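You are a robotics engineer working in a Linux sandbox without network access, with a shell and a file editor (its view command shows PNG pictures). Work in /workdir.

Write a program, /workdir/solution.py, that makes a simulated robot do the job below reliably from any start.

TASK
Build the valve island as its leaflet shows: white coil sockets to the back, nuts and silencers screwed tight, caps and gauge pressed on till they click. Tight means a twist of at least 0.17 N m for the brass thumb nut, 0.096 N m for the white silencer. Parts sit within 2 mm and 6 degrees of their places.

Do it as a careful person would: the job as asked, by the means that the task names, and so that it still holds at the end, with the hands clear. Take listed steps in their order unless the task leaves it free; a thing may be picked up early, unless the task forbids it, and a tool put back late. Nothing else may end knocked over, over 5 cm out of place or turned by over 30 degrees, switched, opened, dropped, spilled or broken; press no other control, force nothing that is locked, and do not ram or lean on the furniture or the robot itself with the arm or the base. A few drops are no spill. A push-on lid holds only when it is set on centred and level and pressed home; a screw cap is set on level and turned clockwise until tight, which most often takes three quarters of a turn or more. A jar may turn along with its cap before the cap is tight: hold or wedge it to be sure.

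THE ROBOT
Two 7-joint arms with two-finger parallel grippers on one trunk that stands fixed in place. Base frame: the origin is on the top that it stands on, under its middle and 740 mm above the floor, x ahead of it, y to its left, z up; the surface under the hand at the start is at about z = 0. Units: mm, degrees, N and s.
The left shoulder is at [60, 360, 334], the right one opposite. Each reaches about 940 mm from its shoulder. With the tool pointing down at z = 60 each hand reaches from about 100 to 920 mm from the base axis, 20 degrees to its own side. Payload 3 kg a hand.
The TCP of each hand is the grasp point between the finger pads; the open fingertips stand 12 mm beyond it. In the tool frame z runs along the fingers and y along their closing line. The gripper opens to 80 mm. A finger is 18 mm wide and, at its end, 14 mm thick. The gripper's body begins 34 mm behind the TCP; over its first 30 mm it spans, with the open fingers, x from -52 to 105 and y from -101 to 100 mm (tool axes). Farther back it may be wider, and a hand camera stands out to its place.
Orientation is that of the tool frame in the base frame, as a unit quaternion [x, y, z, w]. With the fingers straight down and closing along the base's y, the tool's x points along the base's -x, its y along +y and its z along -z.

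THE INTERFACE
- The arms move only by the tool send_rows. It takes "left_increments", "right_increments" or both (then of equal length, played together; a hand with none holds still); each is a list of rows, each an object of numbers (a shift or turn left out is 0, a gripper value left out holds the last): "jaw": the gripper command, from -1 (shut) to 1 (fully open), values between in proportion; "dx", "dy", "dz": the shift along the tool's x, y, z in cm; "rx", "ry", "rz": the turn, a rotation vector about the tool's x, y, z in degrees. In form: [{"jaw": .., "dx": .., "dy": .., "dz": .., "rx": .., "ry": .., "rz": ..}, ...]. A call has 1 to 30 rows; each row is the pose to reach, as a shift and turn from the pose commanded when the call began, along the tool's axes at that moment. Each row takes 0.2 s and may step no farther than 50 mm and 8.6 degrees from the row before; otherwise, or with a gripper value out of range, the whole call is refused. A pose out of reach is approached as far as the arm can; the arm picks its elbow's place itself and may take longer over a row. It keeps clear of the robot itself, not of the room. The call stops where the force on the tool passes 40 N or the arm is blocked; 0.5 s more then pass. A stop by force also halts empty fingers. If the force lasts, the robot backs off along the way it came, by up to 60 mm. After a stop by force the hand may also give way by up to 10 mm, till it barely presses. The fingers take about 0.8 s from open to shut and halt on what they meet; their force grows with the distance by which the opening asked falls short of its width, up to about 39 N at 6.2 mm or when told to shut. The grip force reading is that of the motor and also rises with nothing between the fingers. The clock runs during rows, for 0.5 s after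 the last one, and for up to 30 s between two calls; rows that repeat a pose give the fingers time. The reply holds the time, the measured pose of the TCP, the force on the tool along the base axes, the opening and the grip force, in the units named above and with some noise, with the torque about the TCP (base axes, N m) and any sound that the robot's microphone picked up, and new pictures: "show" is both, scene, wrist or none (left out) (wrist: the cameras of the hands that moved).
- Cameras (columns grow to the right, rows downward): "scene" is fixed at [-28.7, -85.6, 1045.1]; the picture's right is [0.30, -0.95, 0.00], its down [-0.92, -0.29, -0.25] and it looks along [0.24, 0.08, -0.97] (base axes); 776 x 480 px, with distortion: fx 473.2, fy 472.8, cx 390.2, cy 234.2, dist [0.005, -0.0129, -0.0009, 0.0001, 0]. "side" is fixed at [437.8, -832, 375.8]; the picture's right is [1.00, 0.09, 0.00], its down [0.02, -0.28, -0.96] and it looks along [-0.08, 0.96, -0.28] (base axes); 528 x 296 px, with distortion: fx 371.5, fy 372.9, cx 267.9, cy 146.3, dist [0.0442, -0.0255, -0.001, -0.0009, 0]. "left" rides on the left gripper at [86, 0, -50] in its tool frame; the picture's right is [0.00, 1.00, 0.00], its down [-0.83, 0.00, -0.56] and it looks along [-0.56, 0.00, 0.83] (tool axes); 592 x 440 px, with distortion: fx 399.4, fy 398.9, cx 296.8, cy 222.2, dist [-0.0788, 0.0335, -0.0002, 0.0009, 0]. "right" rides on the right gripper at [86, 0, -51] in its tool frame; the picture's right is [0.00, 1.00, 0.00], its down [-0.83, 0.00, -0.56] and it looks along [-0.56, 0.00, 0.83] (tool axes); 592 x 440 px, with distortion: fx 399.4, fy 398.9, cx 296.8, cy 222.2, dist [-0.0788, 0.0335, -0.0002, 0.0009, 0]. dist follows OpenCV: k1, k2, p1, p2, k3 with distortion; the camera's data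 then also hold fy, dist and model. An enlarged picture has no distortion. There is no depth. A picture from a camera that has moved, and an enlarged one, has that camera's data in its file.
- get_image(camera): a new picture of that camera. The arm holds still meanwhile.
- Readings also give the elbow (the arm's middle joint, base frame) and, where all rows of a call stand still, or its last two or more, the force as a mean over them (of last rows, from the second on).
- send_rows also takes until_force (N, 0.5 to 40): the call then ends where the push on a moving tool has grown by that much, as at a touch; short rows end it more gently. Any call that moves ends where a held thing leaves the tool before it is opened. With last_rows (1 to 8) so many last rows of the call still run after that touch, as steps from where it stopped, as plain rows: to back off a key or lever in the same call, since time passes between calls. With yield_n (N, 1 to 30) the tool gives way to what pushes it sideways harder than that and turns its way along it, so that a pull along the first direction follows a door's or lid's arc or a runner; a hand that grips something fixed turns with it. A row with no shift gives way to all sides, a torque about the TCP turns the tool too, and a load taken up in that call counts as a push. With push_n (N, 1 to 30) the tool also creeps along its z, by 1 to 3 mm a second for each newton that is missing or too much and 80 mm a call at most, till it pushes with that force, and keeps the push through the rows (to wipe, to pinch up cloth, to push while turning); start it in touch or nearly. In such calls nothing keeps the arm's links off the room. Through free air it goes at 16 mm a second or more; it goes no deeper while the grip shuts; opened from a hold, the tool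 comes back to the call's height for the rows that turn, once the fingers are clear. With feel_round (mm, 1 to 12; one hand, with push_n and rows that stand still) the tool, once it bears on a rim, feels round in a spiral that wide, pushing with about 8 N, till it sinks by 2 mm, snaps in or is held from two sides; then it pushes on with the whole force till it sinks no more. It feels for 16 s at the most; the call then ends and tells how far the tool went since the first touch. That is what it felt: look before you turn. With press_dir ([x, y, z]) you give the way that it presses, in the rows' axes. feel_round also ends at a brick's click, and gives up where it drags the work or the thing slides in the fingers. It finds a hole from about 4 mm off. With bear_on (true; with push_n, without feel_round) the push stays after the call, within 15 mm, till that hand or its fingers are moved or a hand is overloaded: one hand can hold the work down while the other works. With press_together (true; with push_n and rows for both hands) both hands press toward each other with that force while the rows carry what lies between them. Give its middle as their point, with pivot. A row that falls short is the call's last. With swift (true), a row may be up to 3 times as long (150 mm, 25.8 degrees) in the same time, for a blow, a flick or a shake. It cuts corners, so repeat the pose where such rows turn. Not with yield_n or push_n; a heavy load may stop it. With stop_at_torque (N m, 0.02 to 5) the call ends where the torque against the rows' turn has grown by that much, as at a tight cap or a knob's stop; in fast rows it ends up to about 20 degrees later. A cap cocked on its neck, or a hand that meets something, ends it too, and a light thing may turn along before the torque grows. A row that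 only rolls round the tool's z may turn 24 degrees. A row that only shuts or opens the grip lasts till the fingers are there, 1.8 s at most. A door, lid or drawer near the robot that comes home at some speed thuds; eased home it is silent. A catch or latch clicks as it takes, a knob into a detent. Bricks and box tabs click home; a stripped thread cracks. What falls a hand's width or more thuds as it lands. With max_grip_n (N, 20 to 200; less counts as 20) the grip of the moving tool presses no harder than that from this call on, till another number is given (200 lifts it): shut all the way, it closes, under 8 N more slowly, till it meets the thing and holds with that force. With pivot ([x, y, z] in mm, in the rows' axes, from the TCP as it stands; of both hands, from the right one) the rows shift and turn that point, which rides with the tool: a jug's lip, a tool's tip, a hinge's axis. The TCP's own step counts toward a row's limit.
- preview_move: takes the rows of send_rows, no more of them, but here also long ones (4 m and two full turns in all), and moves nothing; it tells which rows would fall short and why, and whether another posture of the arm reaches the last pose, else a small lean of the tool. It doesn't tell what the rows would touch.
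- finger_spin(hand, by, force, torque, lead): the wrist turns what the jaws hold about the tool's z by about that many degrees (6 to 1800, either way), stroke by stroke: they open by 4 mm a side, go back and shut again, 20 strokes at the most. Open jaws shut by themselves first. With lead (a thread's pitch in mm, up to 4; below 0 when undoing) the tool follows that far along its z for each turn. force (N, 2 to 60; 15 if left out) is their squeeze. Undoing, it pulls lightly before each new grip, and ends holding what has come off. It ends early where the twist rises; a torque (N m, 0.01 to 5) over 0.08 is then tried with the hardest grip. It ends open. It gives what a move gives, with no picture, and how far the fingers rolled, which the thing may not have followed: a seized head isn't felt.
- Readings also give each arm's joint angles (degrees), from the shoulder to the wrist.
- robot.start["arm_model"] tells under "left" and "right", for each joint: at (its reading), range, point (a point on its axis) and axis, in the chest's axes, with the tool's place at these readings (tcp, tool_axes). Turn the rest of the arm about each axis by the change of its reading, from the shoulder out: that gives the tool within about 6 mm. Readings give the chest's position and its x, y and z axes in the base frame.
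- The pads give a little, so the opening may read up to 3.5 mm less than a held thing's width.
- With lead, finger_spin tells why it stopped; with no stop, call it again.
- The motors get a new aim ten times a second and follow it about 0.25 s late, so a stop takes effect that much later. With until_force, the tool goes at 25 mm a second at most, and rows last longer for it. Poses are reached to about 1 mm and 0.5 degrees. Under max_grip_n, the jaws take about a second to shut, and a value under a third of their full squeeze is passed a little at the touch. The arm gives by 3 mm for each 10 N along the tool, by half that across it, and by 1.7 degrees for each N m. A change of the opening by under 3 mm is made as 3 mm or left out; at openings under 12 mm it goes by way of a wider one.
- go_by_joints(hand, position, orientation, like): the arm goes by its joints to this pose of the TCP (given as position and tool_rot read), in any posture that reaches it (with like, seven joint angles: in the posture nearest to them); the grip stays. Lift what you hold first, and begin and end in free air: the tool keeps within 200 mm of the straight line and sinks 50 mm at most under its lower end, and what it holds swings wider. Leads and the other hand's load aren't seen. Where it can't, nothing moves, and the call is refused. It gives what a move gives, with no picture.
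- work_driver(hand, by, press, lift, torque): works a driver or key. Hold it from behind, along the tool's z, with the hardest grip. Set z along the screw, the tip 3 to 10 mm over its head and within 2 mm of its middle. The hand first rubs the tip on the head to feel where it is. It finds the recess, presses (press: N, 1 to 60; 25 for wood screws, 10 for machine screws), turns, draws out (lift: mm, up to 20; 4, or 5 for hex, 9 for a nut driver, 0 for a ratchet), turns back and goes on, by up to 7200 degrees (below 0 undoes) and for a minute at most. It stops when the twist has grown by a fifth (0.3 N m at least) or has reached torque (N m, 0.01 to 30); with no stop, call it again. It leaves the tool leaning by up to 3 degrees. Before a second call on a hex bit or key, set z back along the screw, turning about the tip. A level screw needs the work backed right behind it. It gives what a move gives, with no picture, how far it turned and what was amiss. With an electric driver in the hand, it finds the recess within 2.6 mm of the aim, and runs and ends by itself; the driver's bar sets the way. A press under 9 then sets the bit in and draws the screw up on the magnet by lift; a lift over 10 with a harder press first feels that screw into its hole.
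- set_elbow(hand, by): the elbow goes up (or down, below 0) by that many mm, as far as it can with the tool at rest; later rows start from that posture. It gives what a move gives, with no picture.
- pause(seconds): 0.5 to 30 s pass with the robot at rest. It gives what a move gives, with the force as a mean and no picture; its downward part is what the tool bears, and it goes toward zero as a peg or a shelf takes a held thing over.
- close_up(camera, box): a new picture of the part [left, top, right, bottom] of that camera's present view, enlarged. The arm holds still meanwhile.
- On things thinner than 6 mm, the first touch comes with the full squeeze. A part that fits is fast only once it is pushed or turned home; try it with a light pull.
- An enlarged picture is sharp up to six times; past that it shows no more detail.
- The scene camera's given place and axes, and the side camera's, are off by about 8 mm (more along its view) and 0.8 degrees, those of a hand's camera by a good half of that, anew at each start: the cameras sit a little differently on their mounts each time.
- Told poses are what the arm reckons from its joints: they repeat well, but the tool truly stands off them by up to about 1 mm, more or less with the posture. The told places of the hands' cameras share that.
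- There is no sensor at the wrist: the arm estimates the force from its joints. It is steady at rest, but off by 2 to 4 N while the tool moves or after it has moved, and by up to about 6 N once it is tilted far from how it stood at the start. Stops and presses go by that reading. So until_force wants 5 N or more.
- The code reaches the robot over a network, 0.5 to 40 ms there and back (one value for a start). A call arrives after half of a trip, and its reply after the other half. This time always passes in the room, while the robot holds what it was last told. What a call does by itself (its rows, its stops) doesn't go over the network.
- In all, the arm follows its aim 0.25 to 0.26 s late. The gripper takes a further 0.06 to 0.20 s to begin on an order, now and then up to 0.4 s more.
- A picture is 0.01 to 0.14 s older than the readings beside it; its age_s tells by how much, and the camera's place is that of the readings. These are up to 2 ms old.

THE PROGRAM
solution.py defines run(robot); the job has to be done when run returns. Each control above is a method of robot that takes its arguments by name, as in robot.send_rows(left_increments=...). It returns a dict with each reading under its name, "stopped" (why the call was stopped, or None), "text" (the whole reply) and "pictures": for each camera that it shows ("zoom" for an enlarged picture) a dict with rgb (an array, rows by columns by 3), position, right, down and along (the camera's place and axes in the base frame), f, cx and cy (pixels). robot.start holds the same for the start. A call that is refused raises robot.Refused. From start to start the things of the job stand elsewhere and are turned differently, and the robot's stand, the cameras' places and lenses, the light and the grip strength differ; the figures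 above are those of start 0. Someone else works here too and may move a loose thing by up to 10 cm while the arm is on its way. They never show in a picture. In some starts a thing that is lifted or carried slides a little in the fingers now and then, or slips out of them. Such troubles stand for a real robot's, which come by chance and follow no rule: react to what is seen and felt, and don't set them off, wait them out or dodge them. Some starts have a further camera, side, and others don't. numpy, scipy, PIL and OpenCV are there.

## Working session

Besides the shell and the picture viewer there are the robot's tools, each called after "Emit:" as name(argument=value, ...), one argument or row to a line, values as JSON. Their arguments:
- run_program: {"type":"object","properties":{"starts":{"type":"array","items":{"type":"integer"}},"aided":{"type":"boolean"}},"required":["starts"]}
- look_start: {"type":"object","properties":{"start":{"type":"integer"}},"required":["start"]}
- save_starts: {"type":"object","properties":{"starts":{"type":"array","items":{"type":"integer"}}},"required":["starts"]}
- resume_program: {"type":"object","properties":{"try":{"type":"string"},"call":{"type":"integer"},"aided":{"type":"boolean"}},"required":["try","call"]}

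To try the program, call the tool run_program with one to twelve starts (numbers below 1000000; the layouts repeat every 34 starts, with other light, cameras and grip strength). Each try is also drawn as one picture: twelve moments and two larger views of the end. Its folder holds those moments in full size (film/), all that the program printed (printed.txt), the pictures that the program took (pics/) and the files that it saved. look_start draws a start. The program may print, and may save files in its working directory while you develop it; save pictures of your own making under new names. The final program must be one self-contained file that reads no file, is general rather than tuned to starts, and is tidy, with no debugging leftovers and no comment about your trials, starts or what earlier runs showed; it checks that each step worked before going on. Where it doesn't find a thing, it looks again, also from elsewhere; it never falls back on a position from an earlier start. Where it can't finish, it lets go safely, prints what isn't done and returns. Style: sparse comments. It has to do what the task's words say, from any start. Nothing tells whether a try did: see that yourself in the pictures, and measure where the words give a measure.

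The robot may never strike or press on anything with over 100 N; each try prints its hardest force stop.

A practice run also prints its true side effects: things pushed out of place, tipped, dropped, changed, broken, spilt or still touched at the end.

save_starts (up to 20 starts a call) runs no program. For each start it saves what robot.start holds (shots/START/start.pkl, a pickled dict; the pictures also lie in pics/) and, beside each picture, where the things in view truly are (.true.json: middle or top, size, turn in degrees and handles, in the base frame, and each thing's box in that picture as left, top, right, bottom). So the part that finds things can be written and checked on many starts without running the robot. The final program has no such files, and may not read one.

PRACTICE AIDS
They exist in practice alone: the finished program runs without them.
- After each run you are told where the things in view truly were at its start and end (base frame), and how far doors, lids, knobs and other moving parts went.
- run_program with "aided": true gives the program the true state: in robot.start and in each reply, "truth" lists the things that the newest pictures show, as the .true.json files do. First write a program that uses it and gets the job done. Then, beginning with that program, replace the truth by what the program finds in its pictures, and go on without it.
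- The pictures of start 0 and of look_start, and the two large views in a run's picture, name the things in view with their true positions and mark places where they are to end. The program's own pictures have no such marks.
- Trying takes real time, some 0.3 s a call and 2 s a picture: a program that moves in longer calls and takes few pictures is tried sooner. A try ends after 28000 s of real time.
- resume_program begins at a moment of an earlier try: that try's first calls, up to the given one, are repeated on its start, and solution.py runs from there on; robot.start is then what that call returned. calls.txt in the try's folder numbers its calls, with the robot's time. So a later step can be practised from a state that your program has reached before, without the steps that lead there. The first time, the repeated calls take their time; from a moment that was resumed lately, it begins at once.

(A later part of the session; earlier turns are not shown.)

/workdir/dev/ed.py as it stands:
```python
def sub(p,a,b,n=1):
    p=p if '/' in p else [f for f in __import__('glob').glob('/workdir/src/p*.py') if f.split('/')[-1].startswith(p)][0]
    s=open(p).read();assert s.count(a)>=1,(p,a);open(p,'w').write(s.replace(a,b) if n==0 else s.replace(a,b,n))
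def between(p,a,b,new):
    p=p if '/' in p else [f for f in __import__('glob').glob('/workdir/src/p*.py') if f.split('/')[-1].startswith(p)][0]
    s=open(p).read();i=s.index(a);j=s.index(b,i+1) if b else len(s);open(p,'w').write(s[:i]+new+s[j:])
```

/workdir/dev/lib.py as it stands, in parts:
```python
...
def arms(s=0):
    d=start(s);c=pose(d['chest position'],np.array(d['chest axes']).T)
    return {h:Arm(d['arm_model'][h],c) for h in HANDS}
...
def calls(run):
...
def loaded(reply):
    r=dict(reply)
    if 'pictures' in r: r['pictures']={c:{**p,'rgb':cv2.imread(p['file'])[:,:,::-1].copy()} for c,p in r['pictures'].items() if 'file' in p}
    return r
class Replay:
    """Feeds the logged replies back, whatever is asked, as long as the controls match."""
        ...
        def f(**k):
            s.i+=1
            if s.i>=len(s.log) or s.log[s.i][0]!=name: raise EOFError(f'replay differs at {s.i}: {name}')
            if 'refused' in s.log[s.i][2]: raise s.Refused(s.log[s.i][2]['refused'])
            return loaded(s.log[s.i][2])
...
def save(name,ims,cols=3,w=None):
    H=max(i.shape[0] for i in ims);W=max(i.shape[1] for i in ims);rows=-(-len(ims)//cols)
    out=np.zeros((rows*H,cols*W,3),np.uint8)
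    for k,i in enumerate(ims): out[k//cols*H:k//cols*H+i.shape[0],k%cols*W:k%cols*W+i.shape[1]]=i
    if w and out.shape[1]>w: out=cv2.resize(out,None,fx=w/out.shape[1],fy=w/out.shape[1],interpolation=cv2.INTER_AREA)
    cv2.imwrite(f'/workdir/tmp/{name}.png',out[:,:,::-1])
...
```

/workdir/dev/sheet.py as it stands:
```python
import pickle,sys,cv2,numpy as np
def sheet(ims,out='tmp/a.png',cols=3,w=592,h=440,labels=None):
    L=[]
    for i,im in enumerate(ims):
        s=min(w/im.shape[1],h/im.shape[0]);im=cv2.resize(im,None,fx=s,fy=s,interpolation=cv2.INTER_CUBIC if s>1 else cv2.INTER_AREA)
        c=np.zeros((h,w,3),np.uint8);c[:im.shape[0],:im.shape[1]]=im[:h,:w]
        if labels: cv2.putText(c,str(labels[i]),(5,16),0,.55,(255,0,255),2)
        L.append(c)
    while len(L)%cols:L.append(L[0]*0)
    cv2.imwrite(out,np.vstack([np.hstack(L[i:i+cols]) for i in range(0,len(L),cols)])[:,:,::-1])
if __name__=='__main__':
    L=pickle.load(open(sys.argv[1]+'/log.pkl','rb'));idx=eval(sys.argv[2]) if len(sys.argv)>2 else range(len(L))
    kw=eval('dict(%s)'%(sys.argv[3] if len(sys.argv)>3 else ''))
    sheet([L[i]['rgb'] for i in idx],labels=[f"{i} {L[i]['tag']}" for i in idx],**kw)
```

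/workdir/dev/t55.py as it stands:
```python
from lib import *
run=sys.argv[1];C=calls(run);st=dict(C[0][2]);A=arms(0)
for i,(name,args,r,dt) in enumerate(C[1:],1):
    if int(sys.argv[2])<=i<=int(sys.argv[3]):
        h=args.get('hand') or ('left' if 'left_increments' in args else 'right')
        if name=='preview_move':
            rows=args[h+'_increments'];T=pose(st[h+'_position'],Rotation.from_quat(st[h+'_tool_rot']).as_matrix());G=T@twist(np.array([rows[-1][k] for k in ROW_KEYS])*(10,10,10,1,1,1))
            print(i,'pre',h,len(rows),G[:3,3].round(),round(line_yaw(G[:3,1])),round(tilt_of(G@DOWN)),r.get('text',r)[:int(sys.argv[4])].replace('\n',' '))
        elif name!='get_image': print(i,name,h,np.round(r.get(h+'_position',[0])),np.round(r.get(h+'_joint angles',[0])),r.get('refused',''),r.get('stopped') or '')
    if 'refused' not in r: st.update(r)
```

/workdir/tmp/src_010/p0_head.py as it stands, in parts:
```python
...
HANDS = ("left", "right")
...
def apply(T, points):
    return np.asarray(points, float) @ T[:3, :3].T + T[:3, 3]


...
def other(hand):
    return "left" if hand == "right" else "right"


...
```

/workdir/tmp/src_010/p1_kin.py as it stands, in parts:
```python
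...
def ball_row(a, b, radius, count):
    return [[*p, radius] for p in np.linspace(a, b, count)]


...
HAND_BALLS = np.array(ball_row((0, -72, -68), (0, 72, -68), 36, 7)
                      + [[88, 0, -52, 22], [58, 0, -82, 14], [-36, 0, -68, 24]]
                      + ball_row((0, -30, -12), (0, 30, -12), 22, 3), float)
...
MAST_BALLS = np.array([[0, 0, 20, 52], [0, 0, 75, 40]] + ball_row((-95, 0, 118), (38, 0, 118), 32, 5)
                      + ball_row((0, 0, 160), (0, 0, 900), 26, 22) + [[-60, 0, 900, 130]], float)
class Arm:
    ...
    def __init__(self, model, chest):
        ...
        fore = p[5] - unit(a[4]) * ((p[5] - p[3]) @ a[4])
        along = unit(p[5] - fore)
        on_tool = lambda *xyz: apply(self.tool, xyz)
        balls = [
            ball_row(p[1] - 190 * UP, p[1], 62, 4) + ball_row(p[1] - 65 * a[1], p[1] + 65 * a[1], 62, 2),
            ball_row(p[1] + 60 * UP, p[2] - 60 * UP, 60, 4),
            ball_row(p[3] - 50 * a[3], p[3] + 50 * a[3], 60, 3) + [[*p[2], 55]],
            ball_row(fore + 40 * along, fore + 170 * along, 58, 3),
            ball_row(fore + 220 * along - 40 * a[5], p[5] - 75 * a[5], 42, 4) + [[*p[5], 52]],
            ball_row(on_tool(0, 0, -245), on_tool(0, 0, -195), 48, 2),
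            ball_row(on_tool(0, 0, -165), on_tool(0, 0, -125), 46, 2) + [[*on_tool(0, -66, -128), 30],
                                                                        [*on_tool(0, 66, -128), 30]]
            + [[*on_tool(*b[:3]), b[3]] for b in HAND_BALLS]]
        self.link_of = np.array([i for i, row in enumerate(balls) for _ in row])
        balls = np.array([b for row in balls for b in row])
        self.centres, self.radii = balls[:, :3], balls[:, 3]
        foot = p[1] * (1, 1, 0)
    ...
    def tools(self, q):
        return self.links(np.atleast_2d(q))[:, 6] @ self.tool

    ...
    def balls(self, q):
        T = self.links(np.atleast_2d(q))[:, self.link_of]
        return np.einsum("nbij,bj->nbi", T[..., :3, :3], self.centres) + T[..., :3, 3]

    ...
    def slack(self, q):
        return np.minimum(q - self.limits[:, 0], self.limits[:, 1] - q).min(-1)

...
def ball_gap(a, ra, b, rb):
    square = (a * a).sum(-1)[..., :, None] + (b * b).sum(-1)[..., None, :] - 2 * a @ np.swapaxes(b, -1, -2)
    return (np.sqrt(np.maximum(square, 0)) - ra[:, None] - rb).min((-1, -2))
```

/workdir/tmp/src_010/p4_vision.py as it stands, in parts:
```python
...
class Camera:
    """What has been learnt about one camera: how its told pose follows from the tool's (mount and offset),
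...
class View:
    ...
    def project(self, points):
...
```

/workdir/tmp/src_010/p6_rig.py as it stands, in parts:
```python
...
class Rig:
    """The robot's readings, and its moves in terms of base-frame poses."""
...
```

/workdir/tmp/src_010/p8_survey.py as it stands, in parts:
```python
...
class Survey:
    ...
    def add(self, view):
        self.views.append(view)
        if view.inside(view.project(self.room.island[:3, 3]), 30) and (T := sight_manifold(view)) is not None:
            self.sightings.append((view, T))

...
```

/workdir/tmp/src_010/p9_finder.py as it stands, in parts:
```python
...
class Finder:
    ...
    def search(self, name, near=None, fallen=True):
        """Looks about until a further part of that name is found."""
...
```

```bash
cd /workdir/dev; rm -f ../tmp/a.png; python3 - <<'E'
from ed import *
sub('p1','ball_row(fore + 220 * along - 40 * a[5], p[5] - 75 * a[5], 42, 4) + [[*p[5], 52]],','ball_row(fore + 210 * along + 58 * a[5], p[5] + 85 * a[5], 45, 4) + [[*p[5], 56]],')
E
cat > t59.py <<'E'
from lib import *
import re
def over(run,film,n=None):
    C=calls(run);rig=Rig(Replay(run));v=View(loaded(C[0][2])['pictures']['scene'],Camera());im=cv2.imread(film)[:,:,::-1];im=cv2.resize(im[2:398],(1552,960)).copy()
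    if n is None:
        t=float(re.search(r'_(\d+)s',film).group(1));n=min((i for i,c in enumerate(C) if 'time_s' in c[2] and 'left_joint angles' in c[2]),key=lambda i:abs(C[i][2]['time_s']-t));print(t,n,C[n][2]['time_s'])
    r=C[n][2]
    for h in HANDS:
        a=rig.arms[h];b=a.balls(np.array(r[h+'_joint angles']))[0]
        for p,R,l in zip(b,a.radii,a.link_of):
            if l<6 or R>40: cv2.circle(im,tuple((2*v.project(p)).astype(int).tolist()),int(2*R*v.focal[0]/apply(v.back,p)[2]),[(255,0,0),(0,160,0),(0,0,255),(200,120,0),(255,0,255),(0,180,180),(0,0,0)][l],2)
    return im
F=sorted(glob.glob('/workdir/runs/010_start35/film/*s.png'));G=sorted(glob.glob('/workdir/runs/010_start36/film/*s.png'))
save('a',[over('010_start35','/workdir/runs/010_start35/film/04_276s.png',159),over('010_start35',F[5]),over('010_start36',G[3]),over('010_start36',G[6])],2,1900)
E
timeout 300 python3 t59.py
```

```text
422.0 273 421.8
168.0 84 167.7
666.0 375 666.4
```

View /workdir/tmp/a.png

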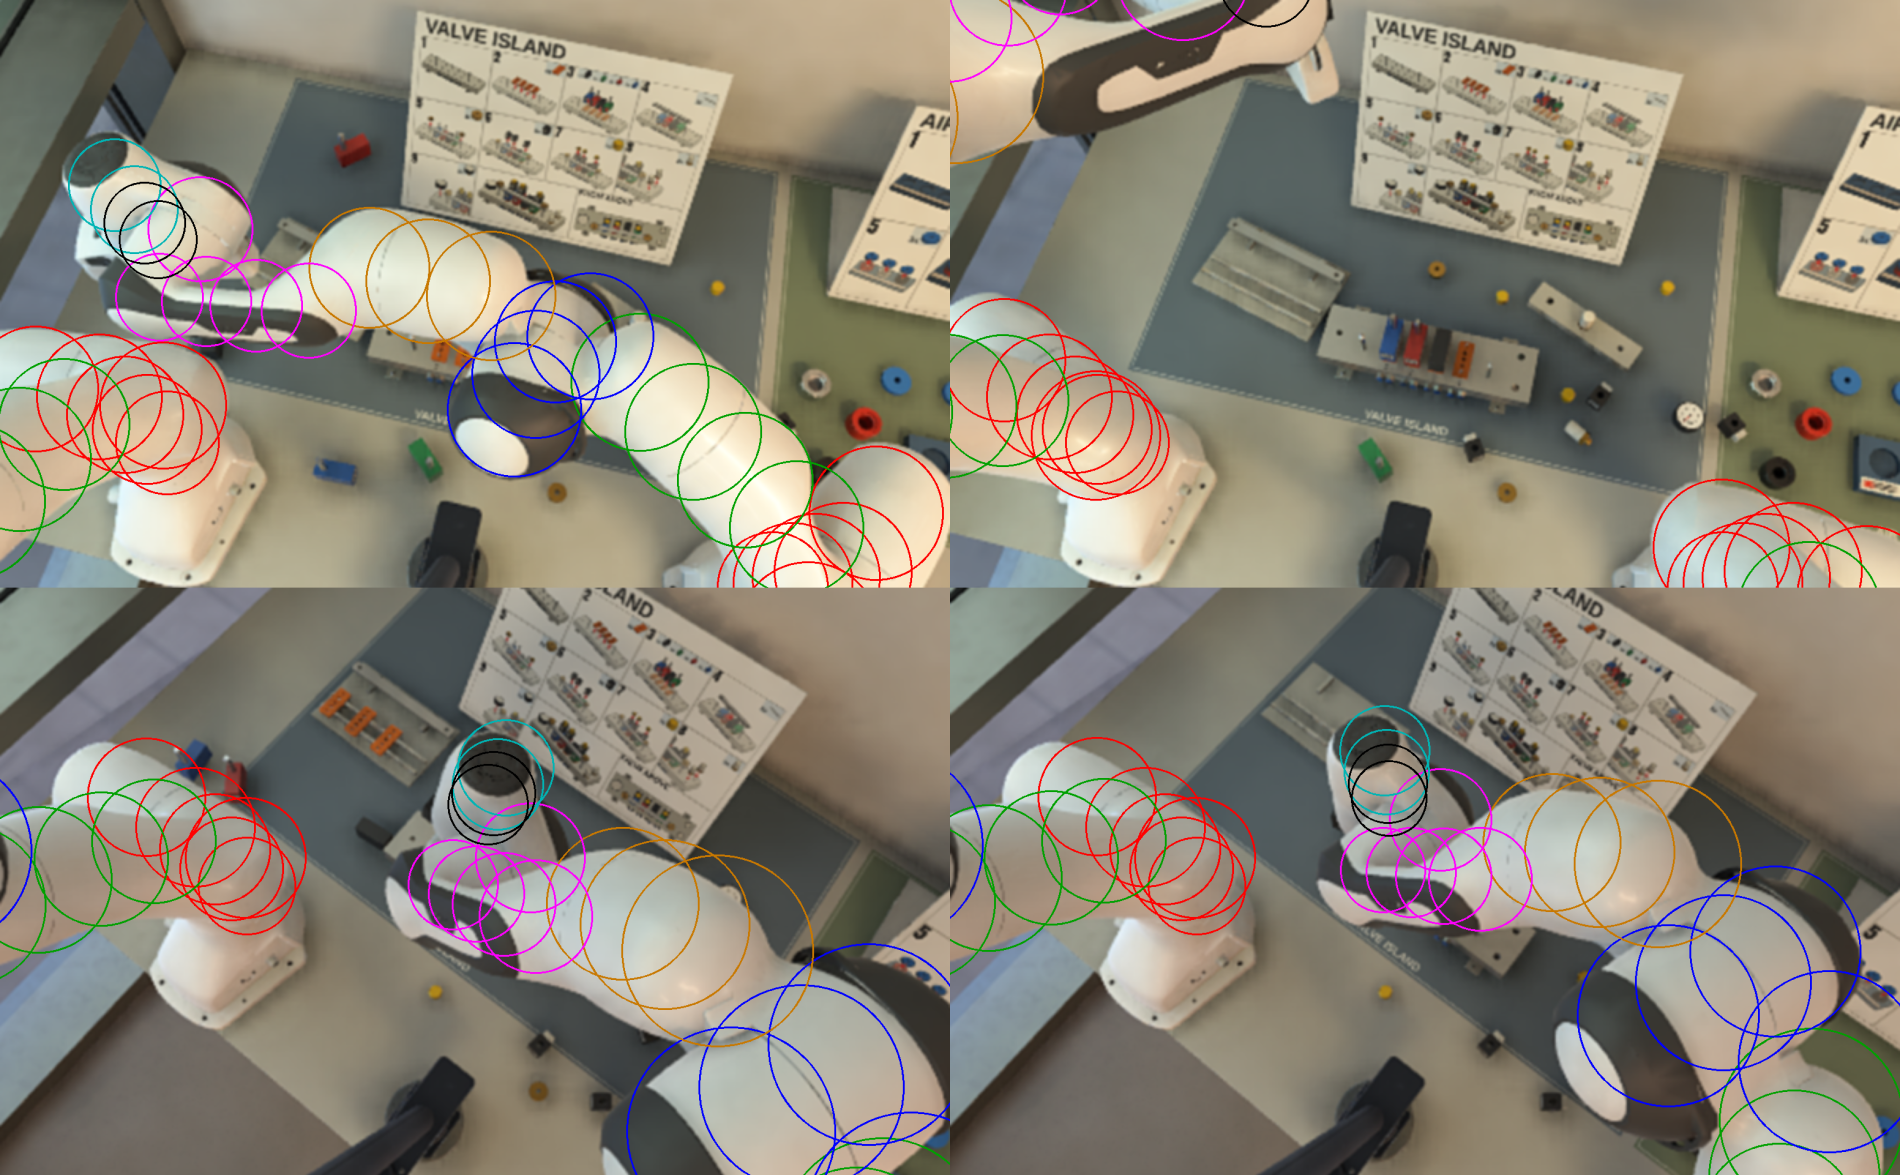

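```bash
cd /workdir/dev; cat t57.py; cat > t60.py <<'E'
from lib import *
S=pickle.load(open('../tmp/swings.pkl','rb'))
print(S[0])
A={}
rows=[]
for run,i,hand,q0,like,qo,ref,q1,dt,op in S:
    if run not in A:
        try: A[run]=Rig(Replay(run)).arms
        except Exception as e: A[run]=None
    if not A[run]: continue
    arm,sec=A[run][hand],A[run][other(hand)]
    q=np.linspace(q0,like,12);b=arm.balls(q);f=np.vstack([np.c_[sec.balls(qo)[0],sec.radii],sec.foot])
    far,near=arm.link_of>=4,arm.link_of<=1
    g_other=ball_gap(b,arm.radii,f[:,:3],f[:,3])
    g_own=np.minimum(ball_gap(b[:,far],arm.radii[far],b[:,near],arm.radii[near]),ball_gap(b[:,far],arm.radii[far],arm.foot[:,:3],arm.foot[:,3]))
    hd,fore=np.arange(len(far))>=len(far)-len(HAND_BALLS),(arm.link_of==3)|(arm.link_of==4)
    g_fore=ball_gap(b[:,hd],arm.radii[hd],b[:,fore],arm.radii[fore])
    out=arm.link_of>=2
    g_mast=ball_gap(b[:,out],arm.radii[out],MAST_BALLS[:,:3],MAST_BALLS[:,3])
    rows.append([ref,g_other.min(),g_own.min(),g_fore.min(),g_mast.min(),arm.slack(q).min(),g_other[-1],g_own[-1],g_fore[-1],g_mast[-1]])
R=np.array(rows,float);np.save('../tmp/sw.npy',R)
for k,n in enumerate(['other','own','fore','mast','slack'],1):
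    edges=[-100,-20,-10,0,10,20,30,40,50,60,80,100,1e4] if k<5 else [-10,3,5,8,12,20,400]
    print(n,' '.join('%g:%d/%d'%(a,R[(R[:,k]>=a)&(R[:,k]<b),0].sum(),((R[:,k]>=a)&(R[:,k]<b)).sum()) for a,b in zip(edges,edges[1:])))
E
timeout 500 python3 t60.py
```

```text
from lib import *
rows=[]
for run in sorted(os.path.basename(d) for d in glob.glob('/workdir/runs/010_*')+glob.glob('/workdir/runs/009_*')):
    C=calls(run);rig=Rig(Replay(run));room=Room(rig);st=dict(C[0][2])
    for i,(name,args,r,dt) in enumerate(C[1:],1):
        if name=='go_by_joints':
            h=args['hand'];a=np.array(st[h+'_joint angles']);b=np.array(args['like']);o=np.array(st[other(h)+'_joint angles'])
            rows.append((run,i,h,a,b,o,r.get('refused'),None if 'refused' in r else np.array(r[h+'_joint angles']),None if 'refused' in r else r['time_s']-st['time_s'],st[h+'_opening']))
        if 'refused' not in r: st.update(r)
pickle.dump(rows,open('/workdir/tmp/swings.pkl','wb'))
from collections import Counter
print(len(rows),Counter(r[6] for r in rows))
('009_start0', 1, 'right', array([ 10.1,   4.4,   4.7, 113.9,  -0.4,  61.6,  15. ]), array([ -5.37, -41.64,  -8.81, 112.2 ,  -6.19, 109.  , -14.  ]), array([  6.5, -21.9,   4.4, 136.6,   1.8,  65.3,   9.9]), None, array([ -5.2, -41.9,  -8.9, 112.4,  -6.2, 108.8, -14.1]), 4.2, 80.0)Traceback (most recent call last):
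  File "/workdir/dev/t60.py", line 21, in <module>
    R=np.array(rows,float);np.save('../tmp/sw.npy',R)
ValueError: could not convert string to float: 'it found no way there; nothing moved'
```

```bash
cd /workdir/dev; sed -i 's/rows.append(\[ref,/rows.append([bool(ref),/' t60.py; timeout 500 python3 t60.py | tail -5; python3 - <<'E'
import pickle,collections
S=pickle.load(open('../tmp/swings.pkl','rb'));print(collections.Counter(s[6] for s in S))
E
```

```text
other -100:13/13 -20:7/8 -10:6/6 0:18/38 10:25/77 20:38/102 30:4/66 40:3/78 50:2/83 60:8/281 80:0/170 100:104/4309
own -100:0/0 -20:0/0 -10:5/11 0:5/19 10:26/42 20:26/92 30:6/51 40:1/43 50:5/53 60:1/117 80:13/158 100:140/4645
fore -100:0/0 -20:0/0 -10:0/0 0:0/0 10:0/0 20:0/6 30:0/1 40:73/1458 50:92/2702 60:63/1064 80:0/0 100:0/0
mast -100:49/98 -20:0/13 -10:0/5 0:1/29 10:4/42 20:2/42 30:19/117 40:17/136 50:15/123 60:12/351 80:8/532 100:101/3743
slack -10:36/60 3:39/135 5:7/107 8:11/247 12:9/701 20:126/3981
Counter({None: 5003, 'it found no way there; nothing moved': 228})
```

```bash
cd /workdir/dev; cat > t61.py <<'E'
from lib import *
S=pickle.load(open('../tmp/swings.pkl','rb'));R=np.load('../tmp/sw.npy');print(len(S),len(R))
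A=arms(0)
ok=(R[:,1]>30)&(R[:,2]>30)&(R[:,4]>0)&(R[:,5]>5)
print(ok.sum(),R[ok,0].sum())
seen=set()
for s,r in zip(S,R):
    if r[0] and (r[1]>30 and r[2]>30 and r[4]>0 and r[5]>5):
        k=(s[0],tuple((s[4]/10).round()))
        if k in seen: continue
        seen.add(k);a=A[s[2]]
        print(s[0][2:],s[1],s[2][0],s[3].round().astype(int),s[4].round().astype(int),a.tools(s[3])[0][:3,3].round().astype(int),a.tools(s[4])[0][:3,3].round().astype(int),r[1:6].round().astype(int))
print(A['left'].limits.T)
m=R[:,4]<-20
import collections
print(collections.Counter((s[0],s[2],bool(s[6])) for s,k in zip(S,m) if k))
E
timeout 500 python3 t61.py | sed 's/  */ /g' | cut -c1-190
```

```text
5231 5231
4701 32.0
9_start0 601 r [ -20 40 74 116 121 -25 -189] [ 49 22 16 115 -3 54 -158] [487 20 208] [293 159 164] [111 210 68 122 8]
9_start2 904 l [-40 36 70 128 130 -21 -98] [ 59 21 -10 125 31 63 -22] [497 169 138] [319 -36 113] [252 160 48 132 12]
9_start2 1027 l [ -39 39 67 123 135 -22 -102] [ 50 25 -6 118 33 67 -18] [521 171 138] [363 -42 117] [289 171 48 152 11]
9_start2 1049 l [ 130 -41 -104 125 128 -20 -86] [ 49 20 -14 116 49 74 -10] [542 189 166] [416 -48 193] [343 171 48 165 13]
9_start2 1090 l [ -26 37 61 117 138 -27 -131] [ 48 26 6 116 -2 60 -38] [520 129 146] [364 -60 104] [252 177 48 142 6]
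9_start2 1125 l [ -28 32 58 122 144 -24 -131] [ 46 23 6 125 -1 56 -34] [498 157 135] [351 -11 88] [275 169 48 151 9]
9_start2 1147 l [ -24 30 55 116 146 -24 -141] [ 58 22 -5 116 -2 52 -46] [541 141 172] [407 -89 145] [257 177 48 127 9]
9_start2 1183 l [ -19 26 49 122 148 -22 -150] [ 29 19 25 132 -25 44 -46] [496 159 141] [354 -26 105] [243 163 48 179 10]
9_start2 1205 l [ 81 -44 -71 133 122 -20 -93] [ 7 -29 -14 130 40 63 -38] [562 375 316] [526 333 523] [467 150 48 233 13]
9_start2 1258 l [ 128 -45 -100 122 126 -21 -86] [ 53 18 -19 112 49 80 -10] [558 169 193] [418 -63 248] [334 174 48 165 12]
9_start2 1279 l [ 39 2 -16 153 74 -11 -43] [ 51 10 -16 144 -1 7 -32] [515 306 180] [497 55 161] [393 98 62 179 21]
9_start2 1326 l [ 47 10 -12 144 -3 7 -30] [ 43 3 -22 155 65 -11 -35] [495 57 158] [514 309 175] [393 96 64 183 19]
9_start9 2803 r [ -3 -21 -3 129 19 61 -122] [ 2 -55 -11 128 24 84 -140] [ 542 -366 439] [ 355 -356 640] [466 209 54 213 44]
0_start35 730 r [ 78 18 -83 160 -112 -7 54] [ 41 5 -47 158 -62 14 55] [ 371 -354 86] [ 452 -380 102] [468 35 56 193 14]
0_start35 732 r [ 93 32 -98 159 -115 -23 60] [ 47 15 -52 157 -65 2 60] [ 371 -354 126] [ 449 -365 75] [395 40 54 117 10]
0_start35 737 r [ 75 14 -76 151 -106 -9 90] [ 34 4 -37 152 -57 10 79] [ 457 -296 127] [ 517 -343 145] [479 81 48 205 22]
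0_start38 226 l [-21 -18 -2 155 65 11 58] [ -1 -17 -15 156 111 -9 49] [472 586 284] [410 569 241] [466 88 55 222 18]
0_start38 231 l [-47 -31 28 166 68 10 98] [-13 -23 -2 161 112 -10 70] [408 569 281] [382 558 253] [419 57 48 134 8]
0_start38 235 l [-40 -28 26 168 90 2 98] [-10 -22 -1 162 124 -14 69] [381 557 253] [356 532 228] [431 32 48 147 6]
0_start38 268 l [ -4 -18 -20 156 56 10 -116] [ 8 -17 -25 156 107 -10 -128] [473 580 276] [411 570 234] [466 86 52 240 18]
0_start38 273 l [-34 -28 12 168 52 5 -71] [ -8 -22 -7 162 107 -12 -107] [409 572 275] [378 565 245] [457 57 48 173 6]
0_start40 761 l [ 53 16 13 122 -12 44 -51] [ 51 44 29 89 -24 54 -62] [ 299 -149 172] [ 248 -318 142] [ 73 211 53 103 52]
0_start40 763 l [ 40 13 26 121 -13 50 -50] [ 49 41 33 88 -25 58 -62] [ 300 -149 212] [ 248 -318 182] [ 63 214 53 110 53]
0_start40 783 l [ 25 26 49 101 -19 60 -71] [ 51 44 29 89 -24 54 -92] [ 292 -245 285] [ 248 -318 142] [ 72 230 48 104 55]
0_start41 576 l [ 29 -7 2 111 1 75 -50] [ 66 28 10 111 8 41 -86] [513 89 437] [ 208 -254 143] [ 70 210 48 81 63]
0_start46 759 r [ 32 -13 27 131 -35 58 48] [ 2 -55 -11 128 24 84 50] [385 27 372] [ 355 -356 640] [222 174 58 92 43]
[[-164. -99. -164. 6. -164. -33. -209.]
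 [ 164. 99. 164. 174. 164. 179. 119.]]
Counter({('010_start43', 'right', True): 39, ('010_start46', 'right', False): 7, ('009_start1', 'right', False): 6, ('010_start50', 'right', False): 6, ('010_start46', 'right', True): 5, ('0
```

```bash
cd /workdir/dev; cat d.sh; cat exp2.py; cat logwrap.py | head -90; grep -n "red valve" ../runs/010_start50/dbg.txt | head -30 | cut -c1-200
```

```text
#!/bin/bash
# d.sh run from to : dbg lines between call numbers
grep -v "head pan" /workdir/runs/$1/dbg.txt | awk -v a=${2:-0} -v b=${3:-99999} '$1>=a && $1<=b' | sed -e 's/  */ /g' -e 's/\[ /[/g' | cut -c1-${W:-150}

_fit, _seat, _bad = Worker.fit_part, PressFit.seat, []
def _fit_part(s, b):
    names = {x.name for x in _bad}
    under = any(np.linalg.norm((x.T - b.T)[:2, 3]) < 15 for x in _bad if x.name != "bar")
    if under or (b.name in ("bar", "nut") and names - {"nut"}): _bad.append(b); return True
    if not _fit(s, b): _bad.append(b); print("FAILED", b.name)
    return True
Worker.fit_part = _fit_part
PressFit.seat = lambda s, *a: _seat(s, *a) or s.name == "cap"


import pickle as _pickle, time as _time, traceback as _tb
_LOG, _CAP = None, 4500
class _Late(BaseException): pass
def _dbg(*a):
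    with open("dbg.txt", "a") as f: print(_LOG.n if _LOG else "", *[np.round(x, 2) if isinstance(x, (float, np.ndarray)) else x for x in a], file=f)
class _Log:
    def __init__(s, robot):
        s.r, s.Refused, s.start, s.n = robot, robot.Refused, robot.start, 0; s.t0 = _time.time()
        s.f = open("calls.pkl", "wb"); s.put("start", {}, robot.start, 0)
    def put(s, name, args, reply, dt):
        reply = dict(reply)
        if "pictures" in reply: reply["pictures"] = {c: {k: v for k, v in p.items() if k != "rgb"} for c, p in reply["pictures"].items()}
        _pickle.dump((name, args, reply, dt), s.f); s.f.flush()
    def __getattr__(s, name):
        def f(**k):
            t = _time.time(); s.n += 1
            if t - s.t0 > _CAP: raise _Late()
            try: r = getattr(s.r, name)(**k)
            except s.Refused as e:
                s.put(name, k, {"refused": str(e)}, _time.time() - t); raise
            s.put(name, k, r, _time.time() - t); return r
        return f
def _state(room):
    rig = room.rig
    th = lambda t: (t.name, t.T, t.score, t.fitted, [s.corners for s in t.shape.solids] if t.name == "strangers" else None)
    return dict(n=_LOG.n, island=room.island, things=[th(t) for t in room.things], loads={h: l and (th(l[0]), l[1]) for h, l in room.loads.items()},
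                cams={h: (c.fix, c.mat, c.arm.errors, c.mount, c.offset) for h, c in rig.cameras.items()})
def _spy(cls, name, before=None, after=None):
    f = getattr(cls, name, None)
    if f is None: return
    def g(s, *a, **k):
        x = before(s, *a, **k) if before else None
        r = f(s, *a, **k)
        if after: after(s, r, x, *a, **k)
        return r
    setattr(cls, name, g)
def _save(room, tag):
    with open("states.pkl", "ab") as f: _pickle.dump({**_state(room), "tag": tag}, f)
def _look(s, hand): _save(_ROOM[0], "look")
_ROOM = []
_spy(Room, "__init__", None, lambda s, r, x, rig: _ROOM.append(s))
_spy(Rig, "look", lambda s, hand: _ROOM[-1].island is not None and _save(_ROOM[-1], "look"))
_spy(Worker, "fit_part", lambda s, b: (_save(s.room, "step"), _dbg("STEP", b.name, "t", s.rig.state["time_s"])))
_spy(Worker, "move", lambda s, p: _dbg(" plan", p.hand, "at", p.part.centre.round(), "tilt", round(tilt_of(p.part.T)), "slant", round(tilt_of(p.pick.T @ DOWN)), round(tilt_of(p.place.T @ DOWN)), "w", p.hold[2], p.pick.opening, "lift", p.pick.lift, p.place.lift, "cost", p.cost, "to", p.berth.base.name if p.berth.base else (p.berth.spot.round(), p.berth.tilt, round(tilt_of(p.goal))), "INPLACE" * (p.place is p.pick)))
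_spy(Finder, "confirm", lambda s, v, p: p.T, lambda s, r, x, v, p: _dbg("  confirm", untwist(inv(x) @ p.T)[[0, 1, 5]], p.score))
_spy(Finder, "in_hand", None, lambda s, r, _, v, p, x, hold: _dbg("  in_hand", np.r_[apply(r[0], hold[0]) - apply(x, hold[0]), untwist(r[0] @ inv(x))[3:]], r[1], "op", [s.rig.opening(h) for h in HANDS]))
def _extra(s, r, x, control, **k):
    more = {a: b for a, b in r.items() if not a.startswith(("left_", "right_", "chest")) and a not in ("text", "pictures", "time_s") and b is not None}
    more = {a: str(b)[:70] for a, b in more.items() if "joints allow" not in a and "head pan" not in a and "so far" not in a and a != "taken" and "changed by as much" not in str(b)}
    if more and control not in ("preview_move", "finger_spin"): _dbg("   >", control, more)
_spy(Rig, "call", None, _extra)
_spy(Finder, "drift", None, lambda s, r, x, v, b, *a: _dbg("  drift", untwist(inv(b.T) @ r @ b.T)[[0, 1, 2, 5]]))
_spy(Finder, "changes", None, lambda s, r, x: _dbg("  changes", *[p.round() for p in r]))
_spy(Finder, "inspect", None, lambda s, r, x, n, p, f: _dbg("  inspect", p.round(), r and r.score))
_spy(Worker, "peck", None, lambda s, r, x, *a: _dbg("  peck", r))
_spy(Finder, "search", lambda s, *a, **k: _dbg(" search", *a), lambda s, r, x, *a, **k: _dbg(" found", *((r.centre.round(), round(tilt_of(r.T)), r.score) if r else [None])))
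_spy(Worker, "verify", None, lambda s, r, x, *a: _dbg("  verify", *(r if isinstance(r, tuple) else [r])))
_spy(Worker, "lower", None, lambda s, r, x, *a, **k: s.rig.state["stopped"] and _dbg("  stop", r))
_spy(Trouble, "__init__", lambda s, *a: _dbg("  TROUBLE", *a))
_run = run
def run(robot):
    global _LOG
    t, c = _time.time(), _time.process_time()
    _LOG = _Log(robot)
    try: _run(_LOG)
    except _Late: print("WALL CAP")
    except Exception: print(_tb.format_exc()[-900:])
    print("wall", round(_time.time() - t), "cpu", round(_time.process_time() - c))
def _mech(s, r, x, control, **k):
    if control == "finger_spin" or "push_n" in k or k.get("until_force", 0) > 10:
        h = k.get("hand") or min(HANDS, key=lambda h: s.tool(h)[2, 3])
        _dbg("   #", control, k.get("until_force", ""), (inv(_ROOM[-1].island) @ s.tool(h))[:3, 3], "op", s.opening(h), r.get("fingers rolled", ""), r.get("strokes", ""), (r["stopped"] or "")[:60] if control == "finger_spin" or "push_n" in k else "", r.get("heard", ""))
_spy(Rig, "call", None, _mech)
_spy(Room, "allows", None, lambda s, r, x, h, T: r or _dbg("  denied", h, T[:3, 3].round(), round(tilt_of(T @ DOWN))))
_spy(Room, "hop", None, lambda s, r, x, h, T, q: r or _dbg("  declined", h, T[:3, 3].round(), q.round(), s.base_gaps(h, q).round()))
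57:270 STEP red valve t 371.8
80:325   TROUBLE the red valve did not stay in its place
81:325  search red valve [293.24 146.91  67.63]
91:392  search red valve
```

```bash
cd /workdir/dev; W=170 ./d.sh 010_start50 268 400 | head -50; python3 t55.py 010_start50 288 326 130 2>&1 | head -50
```

```text
270 drift [-0.1 -0.25 -0.02 -0.01]
270 verify [0.1 -0.23 0. -0.18 -0.05 -0.62] 0.9
270 STEP red valve t 371.8
270 plan right at [358. 113. 35.] tilt 0 slant 0 0 w 9 23 lift 0.0 0.0 cost 4.05 to manifold 
277 confirm [0.15 -0.56 0.03] 0.76
285 in_hand [-3.57 0.15 2.73 -0.22 2.01 -1.83] 0.47 op [22.4, 8.6]
285 drift [0.09 -0.13 -0.1 -0.01]
288 stop 6.19
291 stop 5.89
294 stop 5.99
297 stop 5.99
300 stop 6.19
303 stop 5.99
306 stop 5.89
309 stop 5.49
309 peck 4.99
310 > send_rows {'the right tool went since the first touch': '[0.5, 0.2, -0.8]'}
310 # send_rows [-17.59 13.77 60.76] op 8.6 
316 in_hand [1.06 0.14 1.41 0.09 1.47 -3.13] 0.39 op [22.4, 8.6]
316 drift [0.16 -0.2 -0.25 -0.04]
318 peck 3.46
319 > send_rows {'the right tool went since the first touch': '[-0.9, 0.3, -0.8]'}
319 # send_rows [-15.2 10.64 60.53] op 8.6 
322 drift [0.21 -0.17 0.07 0.05]
325 drift [-0.15 -0.11 0.24 0.03]
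325 TROUBLE the red valve did not stay in its place
325 search red valve [293.24 146.91 67.63]
327 inspect [293. 147. 15.] None
330 changes [122. 107. 12.] [182. 481. 12.] [355. 74. 12.] [313. 355. 12.]
333 inspect [122. 107. 12.] None
342 inspect [182. 481. 12.] None
352 inspect [355. 74. 12.] None
355 inspect [313. 355. 12.] None
361 inspect [292. 136. 63.] None
371 inspect [315. -422. 26.] None
392 found None
392 search red valve
394 changes [125. 104. 12.] [182. 482. 12.] [353. 74. 12.] [313. 355. 12.]
397 inspect [125. 104. 12.] None
288 send_rows right [304. 144.  91.] [ 64.  24.  -0. 126.  -1.  27.   7.]  stopped in row 5 (right hand): the force on the tool changed by as much as was asked; the commanded pose now lies on the row's line, as far along as the tool got
289 send_rows right [303. 143.  94.] [ 65.  24.  -1. 127.  -1.  27.   7.]  
290 send_rows right [305. 145.  91.] [ 64.  24.  -0. 126.  -1.  28.   6.]  stopped in row 7 (right hand): the force on the tool changed by as much as was asked; the commanded pose now lies on the row's line, as far along as the tool got
291 send_rows right [304. 145.  90.] [ 64.  24.   0. 126.  -1.  27.   6.]  stopped in row 5 (right hand): the force on the tool changed by as much as was asked; the commanded pose now lies on the row's line, as far along as the tool got
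292 send_rows right [303. 142.  94.] [ 64.  24.  -0. 127.  -1.  28.   7.]  
293 send_rows right [304. 142.  90.] [ 64.  24.  -0. 127.  -1.  28.   7.]  stopped in row 7 (right hand): the force on the tool changed by as much as was asked; the commanded pose now lies on the row's line, as far along as the tool got
294 send_rows right [303. 143.  90.] [ 64.  24.  -0. 127.  -1.  27.   7.]  stopped in row 5 (right hand): the force on the tool changed by as much as was asked; the commanded pose now lies on the row's line, as far along as the tool got
295 send_rows right [303. 143.  94.] [ 65.  24.  -0. 127.  -2.  28.   7.]  
296 send_rows right [303. 145.  90.] [ 64.  24.  -0. 126.  -2.  27.   7.]  stopped in row 7 (right hand): the force on the tool changed by as much as was asked; the commanded pose now lies on the row's line, as far along as the tool got
297 send_rows right [303. 144.  90.] [ 64.  24.  -0. 127.  -2.  27.   8.]  stopped in row 4 (right hand): the force on the tool changed by as much as was asked; the commanded pose now lies on the row's line, as far along as the tool got
298 send_rows right [304. 143.  94.] [ 64.  24.   0. 127.  -1.  28.   6.]  
299 send_rows right [306. 143.  90.] [ 64.  24.   0. 126.  -1.  27.   7.]  stopped in row 7 (right hand): the force on the tool changed by as much as was asked; the commanded pose now lies on the row's line, as far along as the tool got
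300 send_rows right [304. 143.  91.] [ 64.  24.   0. 127.  -1.  27.   7.]  stopped in row 4 (right hand): the force on the tool changed by as much as was asked; the commanded pose now lies on the row's line, as far along as the tool got
301 send_rows right [305. 145.  93.] [ 64.  24.   0. 126.  -2.  28.   7.]  
302 send_rows right [306. 146.  90.] [ 64.  24.   0. 126.  -2.  27.   7.]  stopped in row 6 (right hand): the force on the tool changed by as much as was asked; the commanded pose now lies on the row's line, as far along as the tool got
303 send_rows right [305. 146.  90.] [ 64.  24.   0. 126.  -2.  27.   8.]  stopped in row 4 (right hand): the force on the tool changed by as much as was asked; the commanded pose now lies on the row's line, as far along as the tool got
304 send_rows right [303. 141.  93.] [ 63.  23.   1. 127.  -1.  27.   7.]  
305 send_rows right [303. 141.  90.] [ 64.  24.   1. 127.  -2.  27.   7.]  stopped in row 6 (right hand): the force on the tool changed by as much as was asked; the commanded pose now lies on the row's line, as far along as the tool got
306 send_rows right [303. 141.  90.] [ 64.  24.   0. 127.  -2.  27.   8.]  stopped in row 4 (right hand): the force on the tool changed by as much as was asked; the commanded pose now lies on the row's line, as far along as the tool got
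307 send_rows right [305. 146.  94.] [ 64.  24.   0. 126.  -2.  28.   8.]  
308 send_rows right [306. 148.  90.] [ 63.  25.   1. 126.  -2.  27.   7.]  stopped in row 7 (right hand): the force on the tool changed by as much as was asked; the commanded pose now lies on the row's line, as far along as the tool got
309 send_rows right [306. 148.  90.] [ 64.  25.   1. 126.  -2.  28.   8.]  stopped in row 4 (right hand): the force on the tool changed by as much as was asked; the commanded pose now lies on the row's line, as far along as the tool got
310 send_rows right [307. 148.  89.] [ 63.  25.   1. 126.  -2.  28.   8.]  
311 send_rows right [306. 147. 181.] [ 62.  14.   2. 125.  -2.  39.   8.]  
312 go_by_joints right [304. 143. 184.] [ 51.  13.  14. 126.  -6.  39.  10.]  
313 pre right 6 [304. 143.  85.] 58 2 every row is in reach
314 send_rows right [304. 144. 135.] [ 51.  19.  12. 127.  -8.  33.  12.]  
315 send_rows right [304. 144. 104.] [ 52.  23.  12. 127. -10.  29.  13.]  
317 send_rows right [304. 144.  96.] [ 53.  24.  10. 127. -11.  26.  17.]  
318 send_rows right [304. 145.  90.] [ 53.  24.  10. 127. -11.  25.  17.]  
319 send_rows right [304. 145.  89.] [ 53.  25.  11. 127. -11.  26.  18.]  
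320 send_rows right [303. 145.  89.] [ 53.  25.  11. 127. -11.  25.  18.]  
321 send_rows right [302. 143. 162.] [ 50.  15.  14. 128.  -7.  34.  15.]  
323 go_by_joints right [259. 128. 219.] [ 74.   7.  -6. 128.   4.  49.  34.]  
324 send_rows right [260. 128. 219.] [ 73.   7.  -6. 128.   4.  49.  34.]  
326 go_by_joints right [259. 128. 166.] [ 69.  12.  -2. 129.   4.  42.  34.]  
```

```bash
cd /workdir/dev; rm -f ../tmp/a.png; cat > t62.py <<'E'
from lib import *
run=sys.argv[1];C=calls(run)
ims=[]
for n in eval(sys.argv[2]):
    r=loaded(C[n][2])
    for c,p in r.get('pictures',{}).items():
        im=p['rgb'].copy();cv2.putText(im,str(n),(5,20),0,.7,(255,255,0),2);ims.append(im)
save('a',ims,int(sys.argv[3]) if len(sys.argv)>3 else 3,1800)
E
python3 t62.py 010_start50 "[277,285,316,322,325,327]"
```

```text
(no output)
```

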